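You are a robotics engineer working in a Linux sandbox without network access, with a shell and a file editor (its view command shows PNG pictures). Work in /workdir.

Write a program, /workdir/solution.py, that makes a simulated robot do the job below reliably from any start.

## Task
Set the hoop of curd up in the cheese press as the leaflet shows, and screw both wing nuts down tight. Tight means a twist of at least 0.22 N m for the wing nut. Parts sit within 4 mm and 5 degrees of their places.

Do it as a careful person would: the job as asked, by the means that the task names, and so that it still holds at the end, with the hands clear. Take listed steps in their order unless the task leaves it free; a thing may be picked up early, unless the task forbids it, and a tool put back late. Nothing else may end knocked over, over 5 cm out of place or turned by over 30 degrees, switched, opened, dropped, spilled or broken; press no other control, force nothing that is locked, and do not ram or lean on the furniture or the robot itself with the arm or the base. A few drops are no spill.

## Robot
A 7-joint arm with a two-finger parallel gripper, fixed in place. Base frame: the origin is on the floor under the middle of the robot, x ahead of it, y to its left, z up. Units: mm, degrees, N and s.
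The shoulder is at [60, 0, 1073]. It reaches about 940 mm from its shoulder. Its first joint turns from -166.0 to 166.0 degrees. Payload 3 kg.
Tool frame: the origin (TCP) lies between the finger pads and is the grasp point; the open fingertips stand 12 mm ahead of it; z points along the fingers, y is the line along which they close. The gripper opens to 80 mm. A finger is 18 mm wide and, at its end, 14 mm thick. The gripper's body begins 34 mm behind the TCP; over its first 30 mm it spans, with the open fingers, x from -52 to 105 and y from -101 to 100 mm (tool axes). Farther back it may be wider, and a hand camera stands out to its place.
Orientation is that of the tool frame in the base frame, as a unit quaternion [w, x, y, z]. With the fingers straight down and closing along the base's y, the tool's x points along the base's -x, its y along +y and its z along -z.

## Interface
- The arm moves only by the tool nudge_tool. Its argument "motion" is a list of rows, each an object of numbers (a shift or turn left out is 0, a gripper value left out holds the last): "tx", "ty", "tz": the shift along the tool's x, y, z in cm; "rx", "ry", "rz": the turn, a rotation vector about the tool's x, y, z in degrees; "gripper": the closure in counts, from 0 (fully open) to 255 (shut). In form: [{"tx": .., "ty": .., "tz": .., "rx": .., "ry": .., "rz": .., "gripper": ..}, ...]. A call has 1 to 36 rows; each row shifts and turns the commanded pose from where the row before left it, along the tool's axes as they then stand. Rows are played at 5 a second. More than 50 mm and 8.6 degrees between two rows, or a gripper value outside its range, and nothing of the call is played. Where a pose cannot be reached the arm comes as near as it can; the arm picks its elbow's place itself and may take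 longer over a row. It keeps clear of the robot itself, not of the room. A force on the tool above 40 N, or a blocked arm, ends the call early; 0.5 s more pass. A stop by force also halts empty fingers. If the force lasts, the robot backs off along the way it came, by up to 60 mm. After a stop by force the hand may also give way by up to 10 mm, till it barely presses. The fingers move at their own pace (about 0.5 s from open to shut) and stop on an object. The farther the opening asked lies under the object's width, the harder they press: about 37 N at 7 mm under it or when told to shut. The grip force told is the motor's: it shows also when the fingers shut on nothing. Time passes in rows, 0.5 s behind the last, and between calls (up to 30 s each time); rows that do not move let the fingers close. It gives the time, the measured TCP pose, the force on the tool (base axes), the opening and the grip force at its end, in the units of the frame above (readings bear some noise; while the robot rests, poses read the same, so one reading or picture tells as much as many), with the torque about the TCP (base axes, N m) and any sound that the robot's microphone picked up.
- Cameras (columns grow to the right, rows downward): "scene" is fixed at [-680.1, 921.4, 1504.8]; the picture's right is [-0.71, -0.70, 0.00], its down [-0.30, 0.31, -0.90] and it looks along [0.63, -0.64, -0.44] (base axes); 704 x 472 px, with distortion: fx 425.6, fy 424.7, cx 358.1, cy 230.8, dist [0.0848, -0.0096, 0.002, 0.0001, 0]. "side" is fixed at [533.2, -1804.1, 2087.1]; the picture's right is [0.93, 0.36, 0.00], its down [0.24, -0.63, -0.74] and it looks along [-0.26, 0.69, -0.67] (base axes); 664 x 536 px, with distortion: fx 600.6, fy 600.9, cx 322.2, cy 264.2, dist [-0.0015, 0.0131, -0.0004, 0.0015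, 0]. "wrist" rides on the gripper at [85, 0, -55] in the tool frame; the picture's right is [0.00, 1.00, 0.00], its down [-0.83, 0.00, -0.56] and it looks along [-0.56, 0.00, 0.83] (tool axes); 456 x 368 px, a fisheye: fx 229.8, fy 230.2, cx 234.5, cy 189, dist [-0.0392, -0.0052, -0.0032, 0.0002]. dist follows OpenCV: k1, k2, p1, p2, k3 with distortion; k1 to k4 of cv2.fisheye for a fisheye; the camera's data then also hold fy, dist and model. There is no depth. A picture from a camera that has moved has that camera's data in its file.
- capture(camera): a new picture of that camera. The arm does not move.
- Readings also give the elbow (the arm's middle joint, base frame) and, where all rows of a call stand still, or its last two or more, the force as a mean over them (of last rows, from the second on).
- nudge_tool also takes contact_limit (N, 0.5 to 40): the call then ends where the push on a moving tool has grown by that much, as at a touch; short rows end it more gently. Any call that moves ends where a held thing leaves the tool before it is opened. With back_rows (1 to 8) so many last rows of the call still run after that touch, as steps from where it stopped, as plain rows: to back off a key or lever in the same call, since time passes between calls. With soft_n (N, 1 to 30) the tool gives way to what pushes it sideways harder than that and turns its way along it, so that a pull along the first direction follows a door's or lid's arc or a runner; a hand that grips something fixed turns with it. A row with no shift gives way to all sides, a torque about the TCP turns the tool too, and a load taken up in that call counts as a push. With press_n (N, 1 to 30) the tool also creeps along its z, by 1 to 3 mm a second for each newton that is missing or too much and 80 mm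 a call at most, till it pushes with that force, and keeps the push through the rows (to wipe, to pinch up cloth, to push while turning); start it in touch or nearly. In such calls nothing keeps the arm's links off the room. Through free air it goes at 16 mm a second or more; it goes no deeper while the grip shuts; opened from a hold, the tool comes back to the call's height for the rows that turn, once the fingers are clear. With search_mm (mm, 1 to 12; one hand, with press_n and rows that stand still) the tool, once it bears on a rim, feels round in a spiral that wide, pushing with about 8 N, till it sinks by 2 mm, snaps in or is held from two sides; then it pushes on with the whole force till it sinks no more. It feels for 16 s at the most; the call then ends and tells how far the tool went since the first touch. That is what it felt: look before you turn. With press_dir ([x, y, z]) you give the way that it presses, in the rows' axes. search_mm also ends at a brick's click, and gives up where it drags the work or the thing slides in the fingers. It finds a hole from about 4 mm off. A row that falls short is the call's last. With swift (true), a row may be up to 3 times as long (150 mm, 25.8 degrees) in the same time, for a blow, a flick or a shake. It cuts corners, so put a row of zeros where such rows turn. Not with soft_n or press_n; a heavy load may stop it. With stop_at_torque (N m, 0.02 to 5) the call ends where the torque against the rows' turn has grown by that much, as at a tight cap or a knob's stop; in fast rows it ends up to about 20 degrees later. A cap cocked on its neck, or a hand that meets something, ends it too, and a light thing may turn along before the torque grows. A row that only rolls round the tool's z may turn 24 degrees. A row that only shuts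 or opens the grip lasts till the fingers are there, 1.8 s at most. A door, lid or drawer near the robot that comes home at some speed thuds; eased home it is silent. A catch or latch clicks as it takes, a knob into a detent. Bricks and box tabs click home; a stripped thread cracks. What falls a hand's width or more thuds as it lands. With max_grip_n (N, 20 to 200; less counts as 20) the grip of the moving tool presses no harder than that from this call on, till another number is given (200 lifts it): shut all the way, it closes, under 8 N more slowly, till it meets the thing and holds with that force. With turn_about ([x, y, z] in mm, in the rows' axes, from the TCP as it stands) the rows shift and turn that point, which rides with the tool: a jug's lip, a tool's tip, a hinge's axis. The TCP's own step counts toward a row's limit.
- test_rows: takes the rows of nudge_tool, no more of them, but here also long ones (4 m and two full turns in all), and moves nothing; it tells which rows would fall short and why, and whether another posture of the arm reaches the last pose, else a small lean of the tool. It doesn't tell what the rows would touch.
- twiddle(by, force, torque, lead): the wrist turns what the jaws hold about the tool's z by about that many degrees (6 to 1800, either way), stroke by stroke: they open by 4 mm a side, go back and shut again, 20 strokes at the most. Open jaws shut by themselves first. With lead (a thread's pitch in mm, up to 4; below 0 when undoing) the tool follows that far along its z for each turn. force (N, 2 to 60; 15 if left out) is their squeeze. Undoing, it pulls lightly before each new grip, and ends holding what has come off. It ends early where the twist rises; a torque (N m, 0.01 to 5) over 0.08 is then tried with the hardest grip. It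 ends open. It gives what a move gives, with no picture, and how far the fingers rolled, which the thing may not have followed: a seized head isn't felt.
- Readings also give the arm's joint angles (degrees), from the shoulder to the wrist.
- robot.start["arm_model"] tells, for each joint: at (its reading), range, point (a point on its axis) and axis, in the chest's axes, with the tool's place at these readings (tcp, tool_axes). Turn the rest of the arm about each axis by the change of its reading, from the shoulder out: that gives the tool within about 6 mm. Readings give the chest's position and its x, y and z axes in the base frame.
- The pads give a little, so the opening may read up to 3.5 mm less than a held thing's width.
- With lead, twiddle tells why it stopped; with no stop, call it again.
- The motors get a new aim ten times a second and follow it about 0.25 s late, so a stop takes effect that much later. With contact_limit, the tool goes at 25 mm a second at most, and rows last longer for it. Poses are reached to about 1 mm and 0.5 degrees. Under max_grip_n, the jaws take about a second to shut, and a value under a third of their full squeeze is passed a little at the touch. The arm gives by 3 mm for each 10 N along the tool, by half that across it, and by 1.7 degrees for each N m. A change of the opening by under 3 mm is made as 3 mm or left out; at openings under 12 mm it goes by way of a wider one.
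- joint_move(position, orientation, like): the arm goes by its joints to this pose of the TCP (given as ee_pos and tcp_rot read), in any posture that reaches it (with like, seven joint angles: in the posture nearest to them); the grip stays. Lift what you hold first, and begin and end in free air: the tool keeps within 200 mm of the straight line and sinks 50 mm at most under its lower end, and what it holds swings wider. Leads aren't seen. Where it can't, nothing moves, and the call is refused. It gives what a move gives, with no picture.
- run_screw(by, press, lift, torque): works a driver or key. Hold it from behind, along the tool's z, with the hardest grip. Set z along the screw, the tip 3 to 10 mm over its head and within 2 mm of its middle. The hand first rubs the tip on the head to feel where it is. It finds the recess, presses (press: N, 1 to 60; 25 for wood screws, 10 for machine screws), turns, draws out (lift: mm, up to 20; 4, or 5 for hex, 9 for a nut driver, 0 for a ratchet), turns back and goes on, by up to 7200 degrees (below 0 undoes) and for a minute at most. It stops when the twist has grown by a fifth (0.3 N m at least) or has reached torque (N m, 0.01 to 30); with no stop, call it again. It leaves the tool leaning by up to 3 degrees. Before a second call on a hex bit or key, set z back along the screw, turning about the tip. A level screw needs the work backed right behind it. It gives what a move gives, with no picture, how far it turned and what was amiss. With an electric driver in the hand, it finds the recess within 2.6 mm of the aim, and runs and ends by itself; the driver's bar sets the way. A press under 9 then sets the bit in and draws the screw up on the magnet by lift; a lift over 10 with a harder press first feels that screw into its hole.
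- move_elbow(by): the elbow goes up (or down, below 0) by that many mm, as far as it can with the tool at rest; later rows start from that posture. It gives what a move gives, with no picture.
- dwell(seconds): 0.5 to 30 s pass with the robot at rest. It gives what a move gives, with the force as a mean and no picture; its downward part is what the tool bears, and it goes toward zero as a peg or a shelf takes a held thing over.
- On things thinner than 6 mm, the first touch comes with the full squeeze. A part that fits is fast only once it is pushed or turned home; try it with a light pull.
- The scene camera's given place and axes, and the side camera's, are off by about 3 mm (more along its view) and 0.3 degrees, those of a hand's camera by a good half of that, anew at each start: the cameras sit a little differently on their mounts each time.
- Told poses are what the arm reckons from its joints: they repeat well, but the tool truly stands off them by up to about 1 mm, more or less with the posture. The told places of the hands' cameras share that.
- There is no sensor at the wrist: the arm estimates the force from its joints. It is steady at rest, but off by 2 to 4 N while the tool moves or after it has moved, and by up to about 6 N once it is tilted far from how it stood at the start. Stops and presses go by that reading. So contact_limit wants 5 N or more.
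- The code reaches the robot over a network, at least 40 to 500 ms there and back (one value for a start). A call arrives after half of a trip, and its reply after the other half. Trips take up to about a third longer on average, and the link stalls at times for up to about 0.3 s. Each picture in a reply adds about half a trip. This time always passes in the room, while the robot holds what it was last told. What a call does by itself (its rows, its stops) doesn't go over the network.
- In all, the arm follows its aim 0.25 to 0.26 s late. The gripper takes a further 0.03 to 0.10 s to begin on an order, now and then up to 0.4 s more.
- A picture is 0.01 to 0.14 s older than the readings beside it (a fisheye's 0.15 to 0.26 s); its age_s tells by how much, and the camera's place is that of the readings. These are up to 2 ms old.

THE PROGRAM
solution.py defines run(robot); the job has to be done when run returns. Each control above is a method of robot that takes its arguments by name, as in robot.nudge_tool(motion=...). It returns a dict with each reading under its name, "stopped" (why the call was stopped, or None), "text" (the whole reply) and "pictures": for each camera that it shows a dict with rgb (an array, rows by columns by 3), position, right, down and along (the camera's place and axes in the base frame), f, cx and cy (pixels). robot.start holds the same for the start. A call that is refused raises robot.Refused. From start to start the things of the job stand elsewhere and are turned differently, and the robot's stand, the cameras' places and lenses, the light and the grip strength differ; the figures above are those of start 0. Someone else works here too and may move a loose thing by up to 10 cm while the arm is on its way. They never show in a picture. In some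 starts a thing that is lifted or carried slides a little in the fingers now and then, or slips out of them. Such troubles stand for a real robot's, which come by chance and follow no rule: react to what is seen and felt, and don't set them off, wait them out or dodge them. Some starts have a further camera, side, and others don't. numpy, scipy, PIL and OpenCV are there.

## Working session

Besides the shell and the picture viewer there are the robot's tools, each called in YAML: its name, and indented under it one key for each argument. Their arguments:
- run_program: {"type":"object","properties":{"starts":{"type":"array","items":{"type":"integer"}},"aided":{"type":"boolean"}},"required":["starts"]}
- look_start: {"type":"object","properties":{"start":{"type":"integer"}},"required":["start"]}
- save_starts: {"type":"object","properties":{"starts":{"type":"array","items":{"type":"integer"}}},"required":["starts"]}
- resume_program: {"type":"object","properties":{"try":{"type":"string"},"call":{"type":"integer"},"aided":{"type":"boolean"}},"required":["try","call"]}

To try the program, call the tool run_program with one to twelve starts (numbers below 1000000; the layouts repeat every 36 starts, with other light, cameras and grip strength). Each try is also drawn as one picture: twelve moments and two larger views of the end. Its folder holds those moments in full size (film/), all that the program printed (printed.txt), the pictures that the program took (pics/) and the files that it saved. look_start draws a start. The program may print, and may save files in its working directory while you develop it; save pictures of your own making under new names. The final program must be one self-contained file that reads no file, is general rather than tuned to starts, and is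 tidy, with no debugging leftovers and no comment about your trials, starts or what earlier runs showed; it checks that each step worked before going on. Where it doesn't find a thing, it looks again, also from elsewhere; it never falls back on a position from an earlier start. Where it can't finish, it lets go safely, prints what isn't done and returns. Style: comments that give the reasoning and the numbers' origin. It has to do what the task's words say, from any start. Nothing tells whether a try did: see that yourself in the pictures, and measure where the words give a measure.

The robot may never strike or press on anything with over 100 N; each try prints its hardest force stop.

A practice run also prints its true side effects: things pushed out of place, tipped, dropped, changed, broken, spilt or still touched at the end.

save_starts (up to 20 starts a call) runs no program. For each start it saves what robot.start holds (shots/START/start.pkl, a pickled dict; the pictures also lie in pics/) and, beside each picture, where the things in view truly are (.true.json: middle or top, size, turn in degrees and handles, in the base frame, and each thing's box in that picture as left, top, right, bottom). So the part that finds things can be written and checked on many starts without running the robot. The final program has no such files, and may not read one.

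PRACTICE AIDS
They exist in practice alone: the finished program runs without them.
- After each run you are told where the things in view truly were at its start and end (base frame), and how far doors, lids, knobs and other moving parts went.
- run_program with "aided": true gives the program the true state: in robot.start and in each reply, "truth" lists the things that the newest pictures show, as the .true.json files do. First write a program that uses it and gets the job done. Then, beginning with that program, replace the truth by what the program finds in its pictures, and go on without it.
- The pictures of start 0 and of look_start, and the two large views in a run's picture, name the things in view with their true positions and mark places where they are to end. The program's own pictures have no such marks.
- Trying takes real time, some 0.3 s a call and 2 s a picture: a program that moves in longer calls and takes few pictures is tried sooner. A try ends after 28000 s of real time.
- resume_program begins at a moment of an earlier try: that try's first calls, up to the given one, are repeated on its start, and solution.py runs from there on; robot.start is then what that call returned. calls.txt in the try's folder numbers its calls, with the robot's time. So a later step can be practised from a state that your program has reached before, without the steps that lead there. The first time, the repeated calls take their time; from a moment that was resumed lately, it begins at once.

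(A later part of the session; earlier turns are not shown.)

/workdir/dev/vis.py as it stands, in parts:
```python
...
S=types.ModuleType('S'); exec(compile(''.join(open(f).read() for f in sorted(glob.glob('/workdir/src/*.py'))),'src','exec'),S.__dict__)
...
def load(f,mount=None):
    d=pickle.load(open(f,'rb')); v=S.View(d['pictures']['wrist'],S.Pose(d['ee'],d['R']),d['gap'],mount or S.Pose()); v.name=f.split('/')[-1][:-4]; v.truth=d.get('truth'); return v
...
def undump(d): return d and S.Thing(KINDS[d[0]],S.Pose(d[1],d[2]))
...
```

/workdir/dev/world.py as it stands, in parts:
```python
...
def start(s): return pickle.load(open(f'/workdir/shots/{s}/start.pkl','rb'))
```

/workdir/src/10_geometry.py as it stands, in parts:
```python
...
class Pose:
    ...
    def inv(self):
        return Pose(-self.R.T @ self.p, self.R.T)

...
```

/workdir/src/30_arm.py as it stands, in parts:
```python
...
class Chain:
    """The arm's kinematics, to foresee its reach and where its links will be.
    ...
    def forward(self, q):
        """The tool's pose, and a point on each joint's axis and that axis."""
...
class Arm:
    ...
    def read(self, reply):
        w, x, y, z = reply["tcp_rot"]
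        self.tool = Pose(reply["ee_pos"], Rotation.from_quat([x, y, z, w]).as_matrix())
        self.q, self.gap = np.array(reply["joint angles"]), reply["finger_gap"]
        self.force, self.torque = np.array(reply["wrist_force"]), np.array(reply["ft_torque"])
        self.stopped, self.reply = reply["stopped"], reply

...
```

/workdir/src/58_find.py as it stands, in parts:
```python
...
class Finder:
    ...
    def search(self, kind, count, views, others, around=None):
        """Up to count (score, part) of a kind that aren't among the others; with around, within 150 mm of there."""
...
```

```bash
cd /workdir; for s in 47 57 60 119; do echo == $s; grep -E "\] X|decide|TROUBLE|relocate|shove|Error|STOP" runs/032_start$s/log.txt | cut -c1-200 | sed -e 's/   */ /g' -e 's/stopped in row \([0-9]*\).*measured one/row \1/'| head -40; done
```

```text
== 47
[ 24 38.8] decide wing nut tilt0 at[210.4 85.7 11.6] lean10 pitch10 cost102.3 gap37 press=False steps3 
[ 27 57.6] joint_move {} STOP None F [-0.7, 0.2, -0.4] T [-0.01, 0.02, 0.03] gap 37.1 q [-28. -5. 49. 127. 4. 57. -32.]
[ 30 61.5] relocate wing nut tilt0.0/0 err[-0.6 -0.8 -0.7] dyaw-0.1 moved 1.4 
[ 40 73.9] X full tilt 0 lean 10 z 765.8 force 43.2 gaps [19.1, 18.7, 18.7]
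[ 43 77.6] decide wing nut tilt0 at[209. 86.1 11.6] lean10 pitch10 cost102.3 gap37 press=False steps1 
[ 47 81.6] relocate wing nut tilt0.0/0 err[-0.6 -0.2 -0.7] dyaw-0.2 moved 0.5 
[ 57 94.5] X soft tilt 0 lean 10 z 765.5 force 17.0 gaps [19.5, 19.5, 19.5]
[ 60 97.8] decide wing nut tilt0 at[208.7 86.5 11.6] lean10 pitch10 cost102.3 gap37 press=False steps1 
[ 64 102.3] relocate wing nut tilt0.0/0 err[-0.6 0.1 -0.7] dyaw0.1 moved 0.3 
[ 74 115.3] X roll7 tilt 0 lean 17 z 766.4 force 42.7 gaps [18.7, 18.7, 18.7]
[ 77 119.3] decide wing nut tilt0 at[208.4 86.6 11.6] lean10 pitch10 cost102.3 gap37 press=False steps1 
[ 81 123.4] relocate wing nut tilt0.0/0 err[-1.3 -1. -0.8] dyaw-0.2 moved 0.3 
[ 91 135.5] X full tilt 0 lean 10 z 766.2 force 42.8 gaps [19.1, 19.1, 19.1]
== 57
[ 12 14.0] decide None 
[ 24 43.5] relocate wing nut tilt89.8/90 err[-0.4 -0.3 -0. ] moved 14.5 cpu3.3
[ 24 43.5] decide wing nut tilt90 at[356.4 -79.7 -1.8] lean10 pitch80 cost109.2 gap55 press=False steps1 
[ 28 56.9] relocate wing nut tilt89.7/90 err[-0.5 0.4 -0.2] moved 0.8 
[ 28 56.9] decide wing nut tilt90 at[355.8 -79.2 -2. ] lean0 pitch90 cost106.2 gap55 press=False steps1 
[ 31 59.8] relocate wing nut tilt89.4/90 err[-0.5 0.1 -0.2] moved 0.3 
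[ 36 67.3] nudge_tool {'contact_limit': 6} STOP stopped in row 5: the force on the tool changed by as much as was asked; the commanded pose now lies on the row's line, as far along as the tool g
[ 56 96.8] X full tilt 89 lean 1 z 752.8 force 35.9 gaps [44.9, 44.9, 44.9, 44.9, 44.9, 44.9, 44.9, 44.9, 44.9, 44.9]
[ 59 100.2] decide wing nut tilt89 at[356. -79.4 -2. ] lean1 pitch90 cost106.2 gap55 press=False steps1 
[ 71 114.6] relocate wing nut tilt88.4/90 err[ 0.9 -0.4 0.1] moved 0.7 
[ 71 114.6] decide wing nut tilt88 at[356.7 -79.5 -1.8] lean8 pitch80 cost109.2 gap55 press=False steps1 
[ 75 124.0] relocate wing nut tilt89.3/90 err[ 0.5 -0. -0. ] moved 0.6 
[ 78 129.6] nudge_tool {'contact_limit': 6} STOP stopped in row 6: the force on the tool changed by as much as was asked; the commanded pose now lies on the row's line, as far along as the tool g
[ 98 158.9] X soft tilt 89 lean 9 z 754.1 force 17.2 gaps [45.1, 45.1, 45.1, 45.1, 45.1, 45.1, 45.1, 45.1, 45.1, 45.1]
[ 101 162.3] decide wing nut tilt89 at[356.1 -79.5 -1.9] lean9 pitch80 cost109.2 gap55 press=False steps1 
[ 113 176.6] relocate wing nut tilt88.7/90 err[0.4 0.2 0. ] moved 0.8 
[ 113 176.6] decide wing nut tilt89 at[356.7 -80.2 -1.8] lean9 pitch80 cost109.2 gap55 press=False steps1 
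[ 117 186.7] relocate wing nut tilt89.0/90 err[-0.2 0.2 -0.1] moved 0.6 
[ 120 192.3] nudge_tool {'contact_limit': 6} STOP stopped in row 7: the force on the tool changed by as much as was asked; the commanded pose now lies on the row's line, as far along as the tool g
[ 140 221.7] X roll7 tilt 89 lean 11 z 758.6 force 36.4 gaps [45.4, 45.4, 45.4, 45.4, 45.4, 45.4, 45.4, 45.4, 45.4, 45.4]
[ 143 225.1] decide wing nut tilt89 at[356.2 -80.6 -1.9] lean9 pitch80 cost109.2 gap55 press=False steps1 
[ 155 239.6] relocate wing nut tilt88.3/90 err[ 0.9 -0.5 0.4] moved 1.8 
[ 155 239.6] decide wing nut tilt88 at[357.4 -81.7 -1.4] lean8 pitch80 cost109.2 gap55 press=False steps1 
[ 159 249.1] relocate wing nut tilt89.3/90 err[ 0.7 -0.5 0.3] moved 0.2 
[ 162 254.8] nudge_tool {'contact_limit': 6} STOP stopped in row 7: the force on the tool changed by as much as was asked; the commanded pose now lies on the row's line, as far along as the tool g
[ 182 284.3] X full tilt 89 lean 9 z 753.9 force 35.4 gaps [44.9, 44.9, 44.9, 44.9, 44.9, 44.9, 44.9, 44.9, 44.9, 44.9]
== 60
[ 12 15.4] decide None 
[ 24 47.4] relocate wing nut tilt89.1/90 err[-0.3 -0.5 -0. ] moved 11.8 cpu1.7
[ 24 47.4] decide wing nut tilt89 at[349. -64.3 -1.9] lean9 pitch80 cost109.2 gap63 press=False steps1 
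[ 28 60.1] relocate wing nut tilt90.1/90 err[-0.1 -0.2 -0.2] moved 0.5 
[ 31 66.5] nudge_tool {'contact_limit': 6} STOP stopped in row 7: the force on the tool changed by as much as was asked; the commanded pose now lies on the row's line, as far along as the tool g
[ 51 99.2] X full tilt 90 lean 10 z 754.0 force 19.9 gaps [45.1, 45.1, 45.1, 45.1, 45.1, 45.1, 45.1, 45.1, 45.1, 45.1]
[ 54 103.3] decide wing nut tilt90 at[348.7 -64. -2.1] lean10 pitch80 cost109.2 gap63 press=False steps1 
[ 66 119.4] relocate wing nut tilt88.4/90 err[ 0.1 -0.3 0. ] moved 0.3 cpu7.3
[ 66 119.4] decide wing nut tilt88 at[348.8 -63.9 -1.8] lean2 pitch90 cost106.2 gap63 press=False steps1 
[ 70 131.7] relocate wing nut tilt90.1/90 err[-0.4 -0. 0.1] moved 0.5 
[ 73 138.7] nudge_tool {'contact_limit': 6} STOP stopped in row 6: the force on the tool changed by as much as was asked; the commanded pose now lies on the row's line, as far along as the tool g
[ 93 171.3] X soft tilt 90 lean 1 z 753.3 force 20.1 gaps [44.8, 44.8, 44.8, 44.8, 44.8, 44.8, 44.8, 44.8, 44.8, 44.8]
[ 96 175.5] decide wing nut tilt90 at[348.6 -64.3 -1.7] lean1 pitch90 cost106.2 gap63 press=False steps1 
[ 108 196.5] relocate wing nut tilt88.5/90 err[-0.5 -0.2 0.2] moved 1.1 cpu5.7
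[ 108 196.5] decide wing nut tilt89 at[348.8 -65.4 -1.7] lean1 pitch90 cost106.2 gap63 press=False steps1 
[ 112 207.0] relocate wing nut tilt90.2/90 err[-1.1 0.2 0.1] moved 0.7 
[ 116 214.4] nudge_tool {'contact_limit': 6} STOP stopped in row 6: the force on the tool changed by as much as was asked; the commanded pose now lies on the row's line, as far along as the tool g
[ 136 247.0] X roll7 tilt 90 lean 6 z 757.6 force 20.1 gaps [45.8, 45.8, 45.8, 45.8, 45.8, 45.8, 45.8, 45.8, 45.8, 45.8]
[ 139 251.2] decide wing nut tilt90 at[348.4 -66. -1.7] lean1 pitch90 cost106.2 gap63 press=False steps1 
[ 151 272.0] relocate wing nut tilt88.3/90 err[-0.7 -0.6 0.2] moved 1.6 cpu6.2
[ 151 272.0] decide wing nut tilt88 at[348.1 -67.6 -1.7] lean2 pitch90 cost106.2 gap63 press=False steps1 
[ 155 282.9] relocate wing nut tilt90.0/90 err[-1.2 -0.1 0.2] moved 0.6 
[ 158 289.4] nudge_tool {'contact_limit': 6} STOP stopped in row 7: the force on the tool changed by as much as was asked; the commanded pose now lies on the row's line, as far along as the tool g
[ 178 322.0] X full tilt 90 lean 0 z 752.8 force 19.5 gaps [45.1, 45.1, 45.1, 45.1, 45.1, 45.1, 45.1, 45.1, 45.1, 45.1]
== 119
[ 24 42.5] decide wing nut tilt0 at[210.5 85.9 11.7] lean10 pitch10 cost102.3 gap37 press=False steps3 
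[ 26 59.5] joint_move {} STOP None F [0.6, 0.0, 1.3] T [0.1, 0.0, -0.16] gap 25.3 q [-26. -5. 47. 127. 4. 56. -32.]
[ 30 64.9] relocate wing nut tilt0.0/0 err[ 1.4 -2.5 -0.3] dyaw-0.2 moved 1.2 
[ 40 78.8] X full tilt 0 lean 10 z 766.2 force 28.5 gaps [19.1, 19.1, 19.1]
[ 43 83.2] decide wing nut tilt0 at[209.6 86.5 11.7] lean10 pitch10 cost102.3 gap37 press=False steps1 
[ 47 87.4] relocate wing nut tilt0.0/0 err[ 0.5 -2.4 -0.4] dyaw-0.8 moved 0.2 
[ 57 102.2] X soft tilt 0 lean 10 z 766.3 force 17.5 gaps [19.4, 19.4, 19.4]
[ 60 106.1] decide wing nut tilt0 at[209.6 86.7 11.7] lean10 pitch10 cost102.3 gap37 press=False steps1 
[ 64 110.5] relocate wing nut tilt0.0/0 err[ 0.8 -1.8 -0.4] dyaw-0.3 moved 0.5 
[ 76 127.4] X roll7 tilt 0 lean 3 z 766.8 force 29.4 gaps [19.1, 19.1, 19.1]
[ 79 131.1] decide wing nut tilt0 at[210.1 86.6 11.6] lean10 pitch10 cost102.3 gap37 press=False steps1 
[ 83 135.3] relocate wing nut tilt0.0/0 err[ 0.6 -1.4 -0.5] dyaw-0.2 moved 0.9 
[ 93 149.4] X full tilt 0 lean 10 z 766.4 force 29.3 gaps [19.1, 19.1, 19.1]
```

```bash
cd /workdir/dev; export OMP_NUM_THREADS=1; cat > _a.py <<'E'
from vis import *
import re
ch=S.Chain(world.start(0))
for run in sorted(glob.glob('/workdir/runs/0[123]*')):
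    if not os.path.exists(run+'/log.txt'): continue
    L=open(run+'/log.txt').read().split('\n')
    for i,l in enumerate(L):
        if 'left the tool' in l and ' q [' in l:
            q=np.array([float(x) for x in l.split(' q [')[1].split(']')[0].split()]); n=int(l[1:5])
            f=[x for x in sorted(glob.glob(run+'/L*.pkl')) if int(x[-8:-4])<n][-1]
            b=undump(pickle.load(open(f,'rb'))['state']['board']).pose.inv()
            dec=[x for x in L[:i] if ' decide ' in x][-1]; name=dec.split('decide ')[1].split(' tilt')[0]
            after=[x for x in L[i:] if ' decide '+name in x][:1]
            print(run[-12:],name,'row',re.search(r'row (\d+)',l)[1],'from',re.search(r'at\[[^]]*\]',dec)[0],'lost at',(b@ch.forward(q)[0].p).round(),'then',after and re.search(r'tilt.*?\]',after[0])[0])
for f in sorted(glob.glob('/workdir/runs/032_start119/L*.pkl')):
    d=pickle.load(open(f,'rb')); print(f[-8:-4],[(t['centre'][:2],t['yaw']) for t in d['truth'] if t['name']=='press base'],end=' ')
E
python3 _a.py
```

```text
/015_start36 drain cup row 5 from at[-172.2 -103.    14.2] lost at [-175.  -56.   66.] then tilt0 at[-171.4  -99.5   14. ]
/015_start36 follower row 6 from at[274.4  85.7  19.9] lost at [280.  85. 256.] then tilt0 at[274.8  84.   20.5]
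/015_start36 pusher block row 4 from at[320.9  -0.5  16.1] lost at [326.  -3. 204.] then tilt0 at[322.5  -2.5  17. ]
/018_start38 pusher block row 5 from at[280.3 -10.   17.8] lost at [283. -10.  75.] then tilt0 at[270.2  -7.3  18.1]
/018_start69 follower row 5 from at[292.7 111.9  19.3] lost at [291. 113.  69.] then tilt1 at[294.  111.6  18.8]
/024_start63 wing nut row 5 from at[-199.6  -64.8   11.6] lost at [ 80.  44. 227.] then []
027_start103 follower row 7 from at[351.6  89.2  16.2] lost at [-198.  -61.  162.] then tilt0 at[-198.1  -65.    19.9]
027_start103 spring row 5 from at[ 210.9 -107.    15.2] lost at [  91. -115.  154.] then tilt0 at[ 165.9 -109.8   14.8]
027_start103 wing nut row 10 from at[-201.5  -65.4   11.6] lost at [ 83.  40. 221.] then []
/027_start78 hoop row 4 from at[-282.1  -78.8   45.1] lost at [-289.  -41.  182.] then tilt1 at[-288.2  -33.2   44.9]
/027_start78 spring row 4 from at[360.8 -94.6   3. ] lost at [299. -96. 116.] then tilt90 at[380.1 -83.5  -3.4]
/027_start78 wing nut row 6 from at[ 200.8 -102.    11.3] lost at [ 77.  33. 225.] then []
/027_start83 cross bar row 4 from at[ 40.2 -99.9   8.7] lost at [  45. -132.   92.] then tilt0 at[  54.4 -108.6    8.8]
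/027_start92 wing nut row 13 from at[362.   41.4  -0.5] lost at [124.  43. 245.] then tilt0 at[171.1  40.   11.3]
/027_start92 wing nut row 10 from at[-199.2  -66.1   11.6] lost at [-75.  37. 219.] then []
031_start115 wing nut row 19 from at[308.9 -82.7  11.5] lost at [-75.  39. 228.] then []
031_start118 pusher block row 13 from at[364.3  14.6   5.9] lost at [144.  23. 270.] then tilt0 at[212.4  21.3  17.3]
031_start119 spring row 5 from at[363.2 117.2   3. ] lost at [361. 114. 209.] then tilt90 at[383.8 119.2  -3.5]
031_start119 wing nut row 14 from at[355.6 -82.3  -1.6] lost at [  -5. -203.   86.] then tilt89 at[ 291.1 -145.2    6.7]
031_start129 spring row 7 from at[251.7 135.4  15.1] lost at [245. 128. 266.] then tilt90 at[226.5 123.1   8.7]
031_start129 wing nut row 30 from at[356.3 -82.   -2.1] lost at [-199.  -65.   46.] then tilt93 at[-165.   -47.     9.7]
031_start129 wing nut row 4 from at[-164.4  -47.9    9.8] lost at [-192.  -55.   51.] then tilt90 at[-229.9 -100.9    9.6]
031_start137 wing nut row 5 from at[253.8 -63.2  11.6] lost at [256. -64.  55.] then tilt0 at[253.2 -71.2  11.6]
031_start138 cross bar row 3 from at[-198.2  -66.6    8.8] lost at [-199.  -71.  149.] then tilt0 at[-200.4  -66.6    8.6]
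031_start141 wing nut row 28 from at[-199.3  -64.6   11.6] lost at [ 74.  42. 223.] then []
0004 [([590.0, 414.0], -45.0)] 0008 [([590.0, 414.0], -45.0)] 0012 [([590.0, 414.0], -45.0)] 0016 [([590.0, 414.0], -45.0)] 0020 [([590.0, 414.0], -45.0)] 0024 [([590.0, 414.0], -45.0)] 0030 [([590.0, 414.0], -45.0)] 0036 [([590.0, 414.0], -45.0)] 0039 [([590.0, 414.0], -45.0)] 0047 [([590.0, 414.0], -45.0)] 0053 [([590.0, 414.0], -45.0)] 0056 [([590.0, 414.0], -45.0)] 0064 [([590.0, 414.0], -45.0)] 0072 [([595.0, 416.0], -42.0)] 0075 [([595.0, 416.0], -42.0)] 0083 [([595.0, 416.0], -42.0)] 0089 [([595.0, 416.0], -42.0)] 0092 [([595.0, 416.0], -42.0)] 
```

```bash
cd /workdir; wc -l src/*.py; cat src/80_job.py
```

```text
   207 src/10_geometry.py
    94 src/20_parts.py
   173 src/30_arm.py
   187 src/40_room.py
   202 src/50_view.py
    94 src/55_fit.py
   202 src/58_find.py
   126 src/60_grips.py
   239 src/70_scene.py
   588 src/80_job.py
  2112 total


# ---------------------------------------------------------------- the job

TOUCH = 6           # N; the force reading is off by up to 4 N while the arm moves
PITCH = 1.25        # mm per turn of the rods' M8 thread
COLLAR_TOP = 210.0
FREE_RUN = 1980     # degrees; a nut meets its collar after 6.5 mm, or 1870 degrees, and binds 290 later
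WING_GAP = 22.0     # the hub is 20 mm wide; at this opening the wings bear on the fingers after 42 degrees
BINDING = 0.45      # N m as read; a nut that is still pressing the stack together reads up to this
TIGHT = 0.6         # only one that has bound hard reads this, and with the reading's error of 0.2 it is well over 0.22


class Job:
    def __init__(self, robot):
        self.arm = Arm(robot)
        self.scene = Scene(robot, self.arm)
        self.held = self.grip = None    # the part in the hand, in the tool's axes, and how it is held
        self.spun = []                  # the nuts that have had their free run

    # ------------------------------------------------------------ choosing

    def seat(self, step):
        kind, x, z, entry, host = step
        pose = self.scene.base.pose @ Pose((x, 0, z))
        for thing in self.scene.stack:
            if thing.kind is host:
                off = level(thing.pose.p - pose.p)      # half a millimetre of the play goes toward the press's middle
                pose += unit(off) * max(0, norm(off) - 0.5)
        return Seat(kind, pose, entry - z)

    def rests(self, thing, rest):
        """Seats on free spots of the mat, near the robot, for a part tilted so."""
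        scene, kind, found = self.scene, thing.kind, []
        tree = scene.room(thing).tree
        roll = heading(thing.pose.R[2, 1::-1]) if 45 < thing.tilt < 170 else 0      # a lying part keeps its upper side up
        for spot in scene.board.pose @ grid(steps(240, 40), [-124] * (kind is BAR) + [-100, -65], [0]):
            pose = scene.finder.lay(kind, scene.board.pose.R @ spin(0, rest) @ spin(2, roll), spot).pose
            free, roomy = tree.query(pose @ kind.skin[::3] + Z * 10)[0].min(), tree.query(spot + Z * 100)[0]   # for part and hand
            if free > 8:
                cost = norm(spot - self.arm.chain.shoulder) - 6 * min(free, 10 if kind is BAR else 45) - 9 * min(roomy, 120)
                found.append((cost, Seat(kind, pose, in_press=False)))
        return [seat for _, seat in sorted(found, key=lambda f: f[0])[:2]]

    def carry_plan(self, room, q, start, grip, held, seat, repose):
        """The tool's pose at the seat and the steps that lead to the hover over it, or None."""
        body, plans = Body(grip.width, held), []
        for tool in itertools.islice(seat.tools(room, grip, held.pose, start), 8):
            plan = room.plan(q, start, [seat.hover(tool), tool, seat.away(tool)], body, repose)
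            if plan:
                plans.append((plan[1][6], tool, plan[0]))
                # A nut has to be turned a good way before the first change of grip.
                if held.kind is not NUT or not seat.in_press or -130 < plan[1][6] < -60:
                    return plans[-1][1:]
        return min(plans, key=lambda p: abs(p[0] + 110))[1:] if plans else None

    def holds(self, thing, room, seats):
        """Yields (grip, opening, pose to look from, pose to grip at) for the ways to take a part, the best first."""
        rest, fitting = self.scene.room(thing), {}

        def appraise(grip):
            tool = grip.on(thing)
            for extra, gap, back in ((0, 17, -tool.axis), (1, 17, Z), (3, 9, -tool.axis), (4, 9, Z)):
                before, gap = tool + back * 55, grip.width + gap
                clear = room.clear([tool, before], Body(gap))
                if clear >= 0:
                    if grip.family not in fitting:
                        fitting[grip.family] = any(any(seat.tools(rest, grip, grip.held, tool)) for seat in seats)
                    postures = fitting[grip.family] and room.postures(tool)
                    if postures and rest.clear([tool, self.lifted(thing, tool)], Body(grip.width)) >= 0:
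                        return (extra + postures[0][0] + 1.2 * max(0, 3.5 - clear)
                                + 0.08 * max(0, room.chain.stretch(tool) - 680), (grip, gap, before, tool))
                    break
            return None

        candidates, flat = [], thing.kind is NUT and thing.tilt > 45
        for grip in grips(thing.kind):
            R = thing.pose.R @ grip.tool.R
            suits = bool(grip.felt) == flat and (grip.cost < SHIFT_ONLY or not seats[0].in_press)
            if suits and R[2, 2] < -0.4 and abs(R[2, 1]) < 0.36 and room.chain.reaches(thing.pose @ grip.tool):
                candidates.append((grip.cost + 0.08 * angle(R[:, 2], -Z) + 0.025 * norm(rotvec(R @ self.arm.aim.R.T)), grip))
        return best_first(candidates, appraise)

    def choose(self, thing, seats):
        """A way to take the part that also lets the hand set it into one of the seats: (hold, seat, steps) or None."""
        room, rest = self.scene.room(), self.scene.room(thing)
        for count, hold in enumerate(itertools.islice(self.holds(thing, room, seats), 25)):
            grip, gap, before, tool = hold
            lifted = self.lifted(thing, tool)
            plan = room.plan(self.arm.q, self.arm.aim, [before, tool, lifted], Body(min(gap, self.arm.gap)))
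            for seat in seats if plan else ():
                if self.carry_plan(rest, plan[1], lifted, grip, Thing(thing.kind, grip.held), seat, count > 2):
                    return hold, seat, plan[0]
        return None

    def lifted(self, thing, tool):
        """40 mm up, which clears the pegs, or out of the press; at full stretch it draws in on the way."""
        height = (self.scene.base.pose.inv() @ thing.pose.p)[2]
        entry = next(step[3] for step in STEPS if step[0] is thing.kind) if height > 20 else 0
        return rise(self.arm.chain, tool, tool.p[2] + max(40, entry + 12 - height))[-1]

    def decide(self, things, step):
        """(part, hold, seat, steps): straight into the press if that can be done, else to a better place on the mat."""
        # Near the mat the hand can't tip a part by a full right angle, but a squat one rights itself: the nut
        # from up to 49 degrees, the block from 45.
        for rest in (None, 0, 20, 35, 90, 75):
            for thing in things:
                if rest and (thing.tilt < 45 or thing.kind is SPRING and rest != 90):
                    continue
                seats = [self.seat(step)] if rest is None else self.rests(thing, rest)
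                choice = seats and self.choose(thing, seats)
                if choice:
                    return (thing, *choice)
        return None

    # ------------------------------------------------------------ taking and setting down

    def reach(self, step):
        """Bring the open hand before a part for this step, and look at it from there: (part, grip, pose to grip at, seat)."""
        arm, scene, seen, inspected = self.arm, self.scene, None, None
        for _ in range(8):
            things = [seen] if seen else sorted(scene.wanted(step[0]), key=lambda t: t.tilt > 45)
            if not things:
                raise Trouble(f"the {step[0].name} isn't in sight")
            choice = self.decide(things, step)
            thing = choice[0] if choice else things[0]
            # How a block or a nut lies is hard to tell from afar, and a wrong guess may seem to allow no grip.
            if (not choice or thing.tilt > 45 and thing.kind is not SPRING) \
                    and not (inspected and norm(inspected.pose.gap_to(thing.pose)) < 20):
                seen = inspected = scene.inspect(thing)
                continue
            if not choice:
                self.shove(thing)
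                seen = inspected = scene.inspect(thing)
                continue
            _, (grip, gap, before, tool), seat, plan = choice
            if gap < arm.gap - 3:
                arm.jaws(gap)
            arm.travel(plan)
            if gap > arm.gap + 3:
                arm.jaws(gap)
            seen = scene.relocate(thing, [scene.look()])
            if seen:
                move = thing.pose.gap_to(seen.pose)
                shifted = grip.on(seen)
                before = shifted + (before.p - tool.p)
                if norm(move[:3]) < 12 and norm(move[3:]) < 12 and scene.room().clear([shifted, before], Body(gap)) > -1:
                    arm.line(before.toward(shifted, 0.2))
                    return seen, grip, shifted, seat
        raise Trouble(f"the {step[0].name} isn't where it was seen")

    def shove(self, thing):
        """Push a part that can't be gripped where it lies a little way into the open, with the shut fingers."""
        arm, scene, body, ways = self.arm, self.scene, Body(0), []
        room, rest, skin = scene.room(), scene.room(thing), thing.pose @ thing.kind.skin
        for degrees, length in itertools.product(range(0, 360, 15), (20, 40)):
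            way = spin(2, degrees) @ X
            there = skin + way * length
            free = [rest.tree.query(skin + way * d)[0].min() for d in np.linspace(0, length, 5)]
            if scene.finder.on_table(there).all() and np.ptp(rest.floor(np.vstack([thing.middle, there]))) < 1 \
                    and min(free) > min(3, free[0] - 1):
                ways.append((0.05 * norm(thing.middle + way * length - arm.chain.shoulder) - min(free[-1], 30), degrees, length))
        for _, degrees, length in sorted(ways):
            way = spin(2, degrees) @ X
            behind = level(thing.middle) + way * (((skin - thing.middle) @ way).min() - 14)     # a finger is 18 mm wide
            for z, half_turn in itertools.product((rest.top - BOARD_THICK, rest.top), (0, 180)):
                start = Pose(behind + Z * (z + 13.5), spin(2, degrees + half_turn) @ DOWN)
                over, end = start + Z * 55, start + way * (length + 5)
                if skin[:, 2].max() > z + 5 and room.clear([start, over], body) >= 0 and rest.clear([start, end], body) >= 0:
                    plan = room.plan(arm.q, arm.aim, [over, start, end], body)
                    if plan:
                        arm.jaws(0)
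                        arm.travel(plan[0])
                        self.approach(start)
                        arm.line(end, mm=3, contact_limit=TOUCH + 2)
                        thing.pose += way * max(0, (arm.tool.p - start.p) @ way - 5)
                        arm.line(arm.aim + way * -5)
                        arm.line(arm.aim + Z * 55)
                        return
        raise Trouble(f"no way to grip the {thing.kind.name}")

    def pick(self, step):
        """Take a part for this step, and tell where it is to go."""
        arm = self.arm
        thing, grip, tool, seat = self.reach(step)
        gap = arm.gap
        self.approach(tool)
        if grip.felt:
            arm.line(arm.aim + Z * -(grip.felt + 3), mm=1, contact_limit=TOUCH)
        arm.jaws(0)
        self.scene.loose.remove(thing)
        # The pads centre and square the part; along them it stays where it stood.
        miss = arm.tool.inv() @ thing.pose @ grip.tool
        self.held = Thing(thing.kind, Pose(miss.p * [1, 0, 1], spin(1, rotvec(miss.R)[1])) @ grip.held)
        self.grip = grip
        self.check_grip(gap)
        done = arm.line(self.lifted(thing, arm.aim), mm=10)
        self.check_grip(gap)
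        if not done:
            raise Trouble(f"stopped while lifting: {arm.stopped}")
        return seat

    def approach(self, tool):
        """Go to a grip with open jaws, ready to stop at a touch."""
        arm, start = self.arm, self.arm.aim
        for _ in range(2):      # a stop in free air is the force reading's noise, so try once more
            if arm.line(tool, mm=5, contact_limit=TOUCH):
                return arm.settle(tool, 0.8, 1.0)
            if norm(arm.tool.p - tool.p) < 3:       # a fingertip on the table
                return arm.line(arm.aim + Z * 0.8)
        arm.line(start)
        raise Trouble("the fingers met something on their way to a grip")

    def check_grip(self, gap=None):
        """The opening reads up to 3.5 mm under the width of what is held, and 0 on nothing."""
        if not max(self.grip.width - 4, 1.0) < self.arm.gap < self.grip.width + 3:
            name, self.held = self.held.kind.name, None
            self.arm.jaws(gap or self.grip.release)
            raise Trouble(f"the {name} isn't in the fingers")

    def look_at_held(self):
        """Take a picture, and from it how the part lies in the fingers now."""
        view = self.scene.look()
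        thing, score = self.scene.sight_held(view, self.held)
        if score > LIKELY:
            self.held.pose = view.tool.inv() @ thing.pose
        view.hand.append(thing)
        return view

    def line_up(self, step, seat):
        """Carry the part to the hover over its seat and centre it by sight. Returns the tool's pose at the seat."""
        arm, scene, tool, aside = self.arm, self.scene, None, []
        for _ in range(5):
            room = scene.room()
            if tool is None or room.clear([tool, seat.hover(tool)], Body(self.grip.width)) < -1.5:
                choice = self.carry_plan(room, arm.q, arm.aim, self.grip, self.held, seat, False) \
                    or self.carry_plan(room, arm.q, arm.aim, self.grip, self.held, seat, True)
                if not choice:
                    raise Trouble(f"no way to bring the {seat.kind.name} to its place")
                tool = choice[0]
                try:
                    arm.travel(choice[1])
                finally:
                    self.check_grip()
            else:
                arm.line(seat.hover(tool))
                self.check_grip()
            if seat.in_press and seat.kind is BAR and not aside:
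                aside = self.look_aside()
            view = self.look_at_held()
            if seat.in_press:
                if not scene.sight_press(aside + [view]):
                    raise Trouble("the press isn't where it was")
                seat = self.seat(step)
            now = view.tool @ self.held.pose
            turns = (0, 180) if seat.kind is BAR else [twist(now.R @ seat.pose.R.T)]
            tool = min((seat.turned(a) @ self.held.pose.inv() for a in turns), key=lambda t: norm(view.tool.gap_to(t)[3:]))
            off = view.tool.gap_to(seat.hover(tool))
            if norm(off[:3]) < 5 and norm(off[3:]) < 4 or not seat.in_press:
                return tool, seat
        raise Trouble(f"the {seat.kind.name} doesn't keep still in the fingers")

    def look_aside(self):
        """The held bar hides the far rod, so the press's turn is taken from a picture from beside the hover."""
< truncated lines 277-292 >
...f.held.pose).p[2]), mm=3, contact_limit=TOUCH)
        for _ in range(5):
            self.check_grip()
            view = self.look_at_held()
            bar = view.hand.pop().pose
            hole, off = self.scene.sight_rod(view, bar)
            yaw = (twist(self.scene.base.pose.R @ bar.R.T) + degrees + 90) % 180 - 90
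            if norm(off) < 0.4 and abs(yaw) < 0.17 and angle(bar.axis, Z) < 0.8:
                break
            step = Pose(hole + off, spin(2, yaw) @ swing(bar.axis, Z)) @ Pose(-hole)
            arm.line(arm.aim.toward(step @ arm.aim + Z * (z - (step @ bar).p[2]), 0.75))

    def thread_bar(self):
        """Ease the bar over the rods' ends and the step where their thread ends. True if it passed both.

        Its holes have a millimetre of play. The far one can't be seen, so where the bar catches it is tried
        again, then 1.1 mm to either side. It is pushed only 4.5 mm on: more would cant it in the pads."""
        arm, found = self.arm, 0.0
        for z in self.scene.base.pose.p[2] + np.array([ROD_TOP, THREAD_END]):
            for found in found + np.array([0, 0, 0.4, -0.4]):
                self.centre_bar(z + 3, found)
                arm.line(arm.aim + Z * (z - 4.5 - (arm.tool @ self.held.pose).p[2]), mm=1.5, contact_limit=TOUCH)
                self.check_grip()
                self.look_at_held()
                if (arm.tool @ self.held.pose @ [X * -ROD_X, X * ROD_X])[:, 2].max() < z - 2.2:
                    break
            else:
                return False
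        return True

    def lower(self, tool, seat):
        """Lower the part into its seat. True if the hand may let go.

        Most parts are lowered till they bear. The bar would rock on the block and wedge on the rods if one
        end were pushed, so it and what goes on it are only brought to their height. So is a nut that
        goes on the mat: a push would lever its wings' tips out of the pads."""
        arm, kind = self.arm, seat.kind
        if seat.in_press:
            arm.line(tool + Z * (seat.depth + 4))
            if kind is not BAR:
                arm.settle(tool + Z * (seat.depth + 4), 0.3, 0.5)
            elif self.thread_bar():
                tool = arm.tool + Z * (seat.pose.p - arm.tool @ self.held.pose.p)[2]
            else:
                return False
        end = 0.5 if kind in ((BAR, SPRING, COLLAR) if seat.in_press else (NUT,)) else -4
        searched, over, stalls = kind is BAR or not seat.in_press, np.inf, 0
        while stalls < 2:
            arm.line(arm.aim + Z * (tool.p[2] + end - arm.tool.p[2]), mm=3, contact_limit=TOUCH)
            self.check_grip()
            before, over = over, arm.tool.p[2] - tool.p[2]
            if over < (min(3.0, 0.5 * seat.depth) if seat.in_press else 5):
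                return True
            stalls += over > before - 3
            if over > seat.depth - 4.5 and not searched:
                searched = True
                arm.play([arm.aim] * 2, press_n=3, search_mm=4, press_dir=(arm.aim.R.T @ -Z).tolist())
        # What is well on its rod, but canted by the grip, slides home when it is let go.
        return seat.in_press and kind in (SPRING, COLLAR) and over < seat.depth - 8

    def lift(self, z):
        """Raise the hand gently, since what sticks on the rods would lift the press. True if it came up."""
        arm = self.arm
        return any(arm.line(arm.aim + Z * (z - arm.aim.p[2]), mm=5, contact_limit=TOUCH + 1) for _ in range(4))

    def set_down(self, step, seat):
        """Bring the held part to rest in a seat. The hand still holds it."""
        for _ in range(4):
            tool, seat = self.line_up(step, seat)
            if self.lower(tool, seat) or not self.lift(seat.hover(tool).p[2]):
                return seat
        raise Trouble(f"the {seat.kind.name} doesn't go into its place")

    def let_go(self, seat):
        """Open the hand and draw it back. Returns the part where it was left."""
        arm = self.arm
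        thing = Thing(seat.kind, arm.tool @ self.held.pose)
        R = thing.pose.R if thing.tilt > 45 else swing(thing.pose.axis, Z) @ thing.pose.R
        if seat.in_press:
            thing.pose = Pose(level(thing.pose.p) + Z * seat.pose.p[2], R)
        else:
            thing = self.scene.finder.lay(seat.kind, R, thing.middle)
        self.held = None
        arm.line(arm.aim + Z * 0.7)     # so that the pads don't drag on it
        arm.jaws(self.grip.release)
        arm.line(seat.away(arm.aim), mm=10)
        return thing

    def sits_right(self, step, thing, least=LIKELY):
        """Look at a part in the press, from elsewhere too if need be, and enter it there if it sits right."""
        scene, seen = self.scene, None
        x, y, _ = scene.board.pose.inv() @ thing.middle
        in_press = scene.base.pose.inv() @ thing.pose
        rides = thing.kind in RIDERS    # till the nuts are down, the bar's ends may be 7 mm up or down
        scene.stack.append(thing)
        for yaw in (None, 50, -50):
            for view in [scene.look()] if yaw is None else scene.look_from([(x, y - 15, 300, yaw, OPEN)]):
                scene.sight_press([view])
                score = scene.sight_seated([view], thing)
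                off = thing.pose.p - scene.base.pose @ (step[1], 0, step[2])
                if score > least and norm(off[:2]) < 3.8 and abs(off[2]) < (9 if rides else 3.5) and thing.tilt < (15 if rides else 4.5):
                    return True
                seen = Thing(thing.kind, thing.pose) if score > SURE else seen
                thing.pose = scene.base.pose @ in_press
        scene.stack.remove(thing)
        scene.loose += [seen] if seen else []
        return False

    def put_in(self, step):
        """Bring a part into the press; one that can't go straight in is first set down on the mat."""
        for _ in range(4):
            seat = self.pick(step)
            try:
                seat = self.set_down(step, seat)
            except Trouble:
                if not self.held and seat.in_press:     # it slipped out, maybe right over its seat
                    self.free_hand()
                    if self.sits_right(step, Thing(seat.kind, seat.pose), SURE):
                        return
                raise
            if seat.in_press and seat.kind is NUT:
                self.start_thread()
            thing = self.let_go(seat)
            if not seat.in_press:
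                self.scene.loose.append(thing)
            elif self.sits_right(step, thing):
                return
            else:
                raise Trouble(f"the {thing.kind.name} doesn't sit right")
        raise Trouble(f"the {step[0].name} stays out of reach")

    # ------------------------------------------------------------ the nuts

    def start_thread(self):
        """Give the held nut half a turn about its own axis, so that it can't fall off the rod's end."""
        arm, room = self.arm, self.scene.room()
        centre = arm.aim @ self.held.pose.p
        stroke = [Pose(centre - Z * PITCH * a / 360, spin(2, -a)) @ Pose(-centre) @ arm.aim for a in np.arange(1, 23) * 180 / 22]
        while stroke and room.trace(arm.q, stroke, 15) is None:
            stroke.pop()
        arm.play(stroke, stop_at_torque=0.5)

    def hover_nut(self, nut, lead=0):
        """Go over a nut on its rod, turned ahead of it by some degrees. Returns the pose to grip it at."""
        arm, room = self.arm, self.scene.room()
        tools = [Pose(nut.pose.p, spin(2, heading(nut.pose.R[:, 0]) - lead + a)) @ HUB_GRIP for a in (0, 180)]
        plans = [(plan[1][6], tool, plan[0]) for tool in tools
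                 for plan in [room.plan(arm.q, arm.aim, [tool + Z * 45, tool], Body(arm.gap))] if plan]
        if not plans:
            raise Trouble("no way to a nut on its rod")
        _, tool, plan = min(plans, key=lambda p: abs(p[0] - arm.q[6]))
        arm.travel(plan)
        return tool

    def sight_nut(self, nut):
        """Look at a nut from two opposite sides, so that the camera's errors cancel. True if it is on its rod."""
        arm, scene = self.arm, self.scene
        if norm(arm.aim.p - Z * 45 - nut.pose @ HUB_GRIP.p) > 10:
            self.hover_nut(nut)
        arm.jaws(40)
        views = [scene.look()]
        arm.play(arm.roll(np.clip(180 if arm.q[6] < -45 else -180, -190 - arm.q[6], 100 - arm.q[6]), 22.5))
        views.append(scene.look())
        scene.sight_press(views)
        return scene.sight_seated(views, nut) > LIKELY

    def grip_nut(self, nut, gap, lead=0):
        """Close the jaws round the hub of a nut that has just been sighted, down to an opening."""
        tool = self.hover_nut(nut, lead)
        self.approach(tool)
        self.arm.settle(tool)
        self.arm.jaws(gap)

    def wind(self, degrees, step, gap):
        """Turn the nut between the jaws, with a change of grip after each half turn. Tells how far, if the twist stopped it."""
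        arm, turned = self.arm, 0.0
        while turned < degrees - 1:
            if arm.q[6] > 45:   # the wrist's last joint ends at 119 degrees; at 58 mm the jaws pass the wings
                back = arm.roll(-180, 22.5)
                arm.play([58] + back + [back[-1], gap])
            if not 15 < arm.gap < 30:
                raise Trouble("the hand lost the nut")
            stroke, before = min(degrees - turned, 36 * step, 70 - arm.q[6]), arm.tool
            growth = max(0.15, BINDING - arm.torque[2])     # the stop counts from the reading at the call's start
            if not arm.play(arm.roll(stroke, step, PITCH * stroke / 360), stop_at_torque=growth) or arm.torque[2] > BINDING:
                return turned + (10 - twist(arm.tool.R @ before.R.T)) % 360 - 10
            turned += stroke
        return None

    def leave_nut(self, nut):
        arm = self.arm
        nut.pose = arm.tool @ HUB_GRIP.inv()
        arm.jaws(40)
        arm.line(arm.aim + Z * 45, mm=10)

    def run_down(self, nut):
        """Spin a nut down to its collar by count, and check by its height that it has taken the thread."""
        for _ in range(6):
            if not self.sight_nut(nut):
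                self.scene.stack.remove(nut)
                raise Trouble("the nut isn't on its rod")
            over = (self.scene.base.pose.inv() @ nut.pose.p)[2] - COLLAR_TOP
            if over < 1.8:
                return
            self.grip_nut(nut, 0)
            self.wind((over - 0.5) / PITCH * 360 if nut in self.spun else FREE_RUN - 180, 22.5, 0)
            self.spun.append(nut)
            self.leave_nut(nut)
        raise Trouble("the nut doesn't take the thread")

    def tighten(self, nut):
        """Turn a nut slowly by its wings till it binds hard. Tells how far it was turned.

        The jaws stay just clear of the hub, whose slipping in the pads would read like a tight nut. From
        about 0.9 N m the whole press turns on the mat; hence the small last steps, and the watch on it."""
        arm, scene, turned = self.arm, self.scene, 0.0
        if not self.sight_nut(nut):
            raise Trouble("a nut can't be seen on its rod")
        self.grip_nut(nut, WING_GAP, 30)
        press = scene.base.pose
        while turned < 1800:
            stroke = 12 if arm.torque[2] > 0.3 else 72
            stopped_at = self.wind(stroke, 2.0, WING_GAP)
            turned += stroke if stopped_at is None else stopped_at + 3
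            for _ in range(0 if stopped_at is None else 6):
                arm.rest()
                if arm.torque[2] >= TIGHT:
                    break
                arm.play(arm.roll(0.6, 0.6))
            if arm.torque[2] > 0.3:
                scene.follow_press(scene.look(), nut.pose.p)
                if arm.torque[2] >= TIGHT or twist(press.R @ scene.base.pose.R.T) > 2.5:
                    self.leave_nut(nut)
                    return turned
        self.leave_nut(nut)
        raise Trouble("a nut doesn't bind")

    # ------------------------------------------------------------ the whole

    def free_hand(self):
        """After trouble: set down what is held, open the jaws and draw back."""
        arm = self.arm
        for rest in (0, 90):
            for seat in self.rests(Thing(self.held.kind, arm.tool @ self.held.pose), rest) if self.held else ():
                try:
                    if self.held:
                        self.scene.loose.append(self.let_go(self.set_down(None, seat)))
                except Trouble:
                    pass
        if self.held:       # no way to a free spot: lower it where it is, till it bears on something
            arm.line(arm.aim + Z * (self.scene.base.pose.p[2] - BOARD_THICK - arm.aim.p[2]), mm=5, contact_limit=TOUCH)
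            self.held = None
            arm.jaws(self.grip.release)
        elif arm.reply["grasp_force"] > 10:     # still on a nut's hub
            arm.jaws(58)
        if arm.chain.reaches(arm.aim + arm.aim.axis * -30):
            arm.line(arm.aim + arm.aim.axis * -30, mm=5, contact_limit=TOUCH + 4)

    def attempt(self, name, action, *arguments):
        """Do one thing; after trouble, look at everything anew and try again."""
        for tries_left in range(5, -1, -1):
            try:
                return action(*arguments)
            except Trouble as trouble:
                print(f"{name}: {trouble}")
                self.free_hand()
                if not tries_left:
                    raise
                self.scene.survey()

    def do_step(self, number):
        stack = self.scene.stack
        if len(stack) == number:
            self.put_in(STEPS[number])
        if stack[number].kind is NUT:
            self.run_down(stack[number])

    def work(self):
        self.scene.begin()
        for number, step in enumerate(STEPS):
            self.attempt(step[0].name, self.do_step, number)
        # The bar rocks on the block, so both nuts bind together. One that turned on a good way after
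        # the other was tightened may have shifted the stack, so then the other is tried again.
        for i, nut in enumerate(sorted(self.scene.stack[-2:], key=lambda t: -t.pose.p[2]) * 2):
            if self.attempt("tightening", self.tighten, nut) < 45 and i > 0:
                break

    def stand_clear(self):
        arm = self.arm
        if self.held:
            self.free_hand()
        if self.scene.base:
            room, body = self.scene.room(), Body(arm.gap)
            plan = room.plan(arm.q, arm.aim, [room.hub(arm.aim, body) + Z * 30], body)
            if plan:
                arm.travel(plan[0])


def run(robot):
    job = Job(robot)
    try:
        job.work()
    except (Trouble, robot.Refused) as trouble:
        left = [step[0].name for step in STEPS[len(job.scene.stack):]] + ["tightening the nuts"]
        print(f"Stopped: {trouble}. Not done: {', '.join(left)}.")
    try:
        job.stand_clear()
    except (Trouble, robot.Refused) as trouble:
        print(f"The hand couldn't move away: {trouble}.")
```

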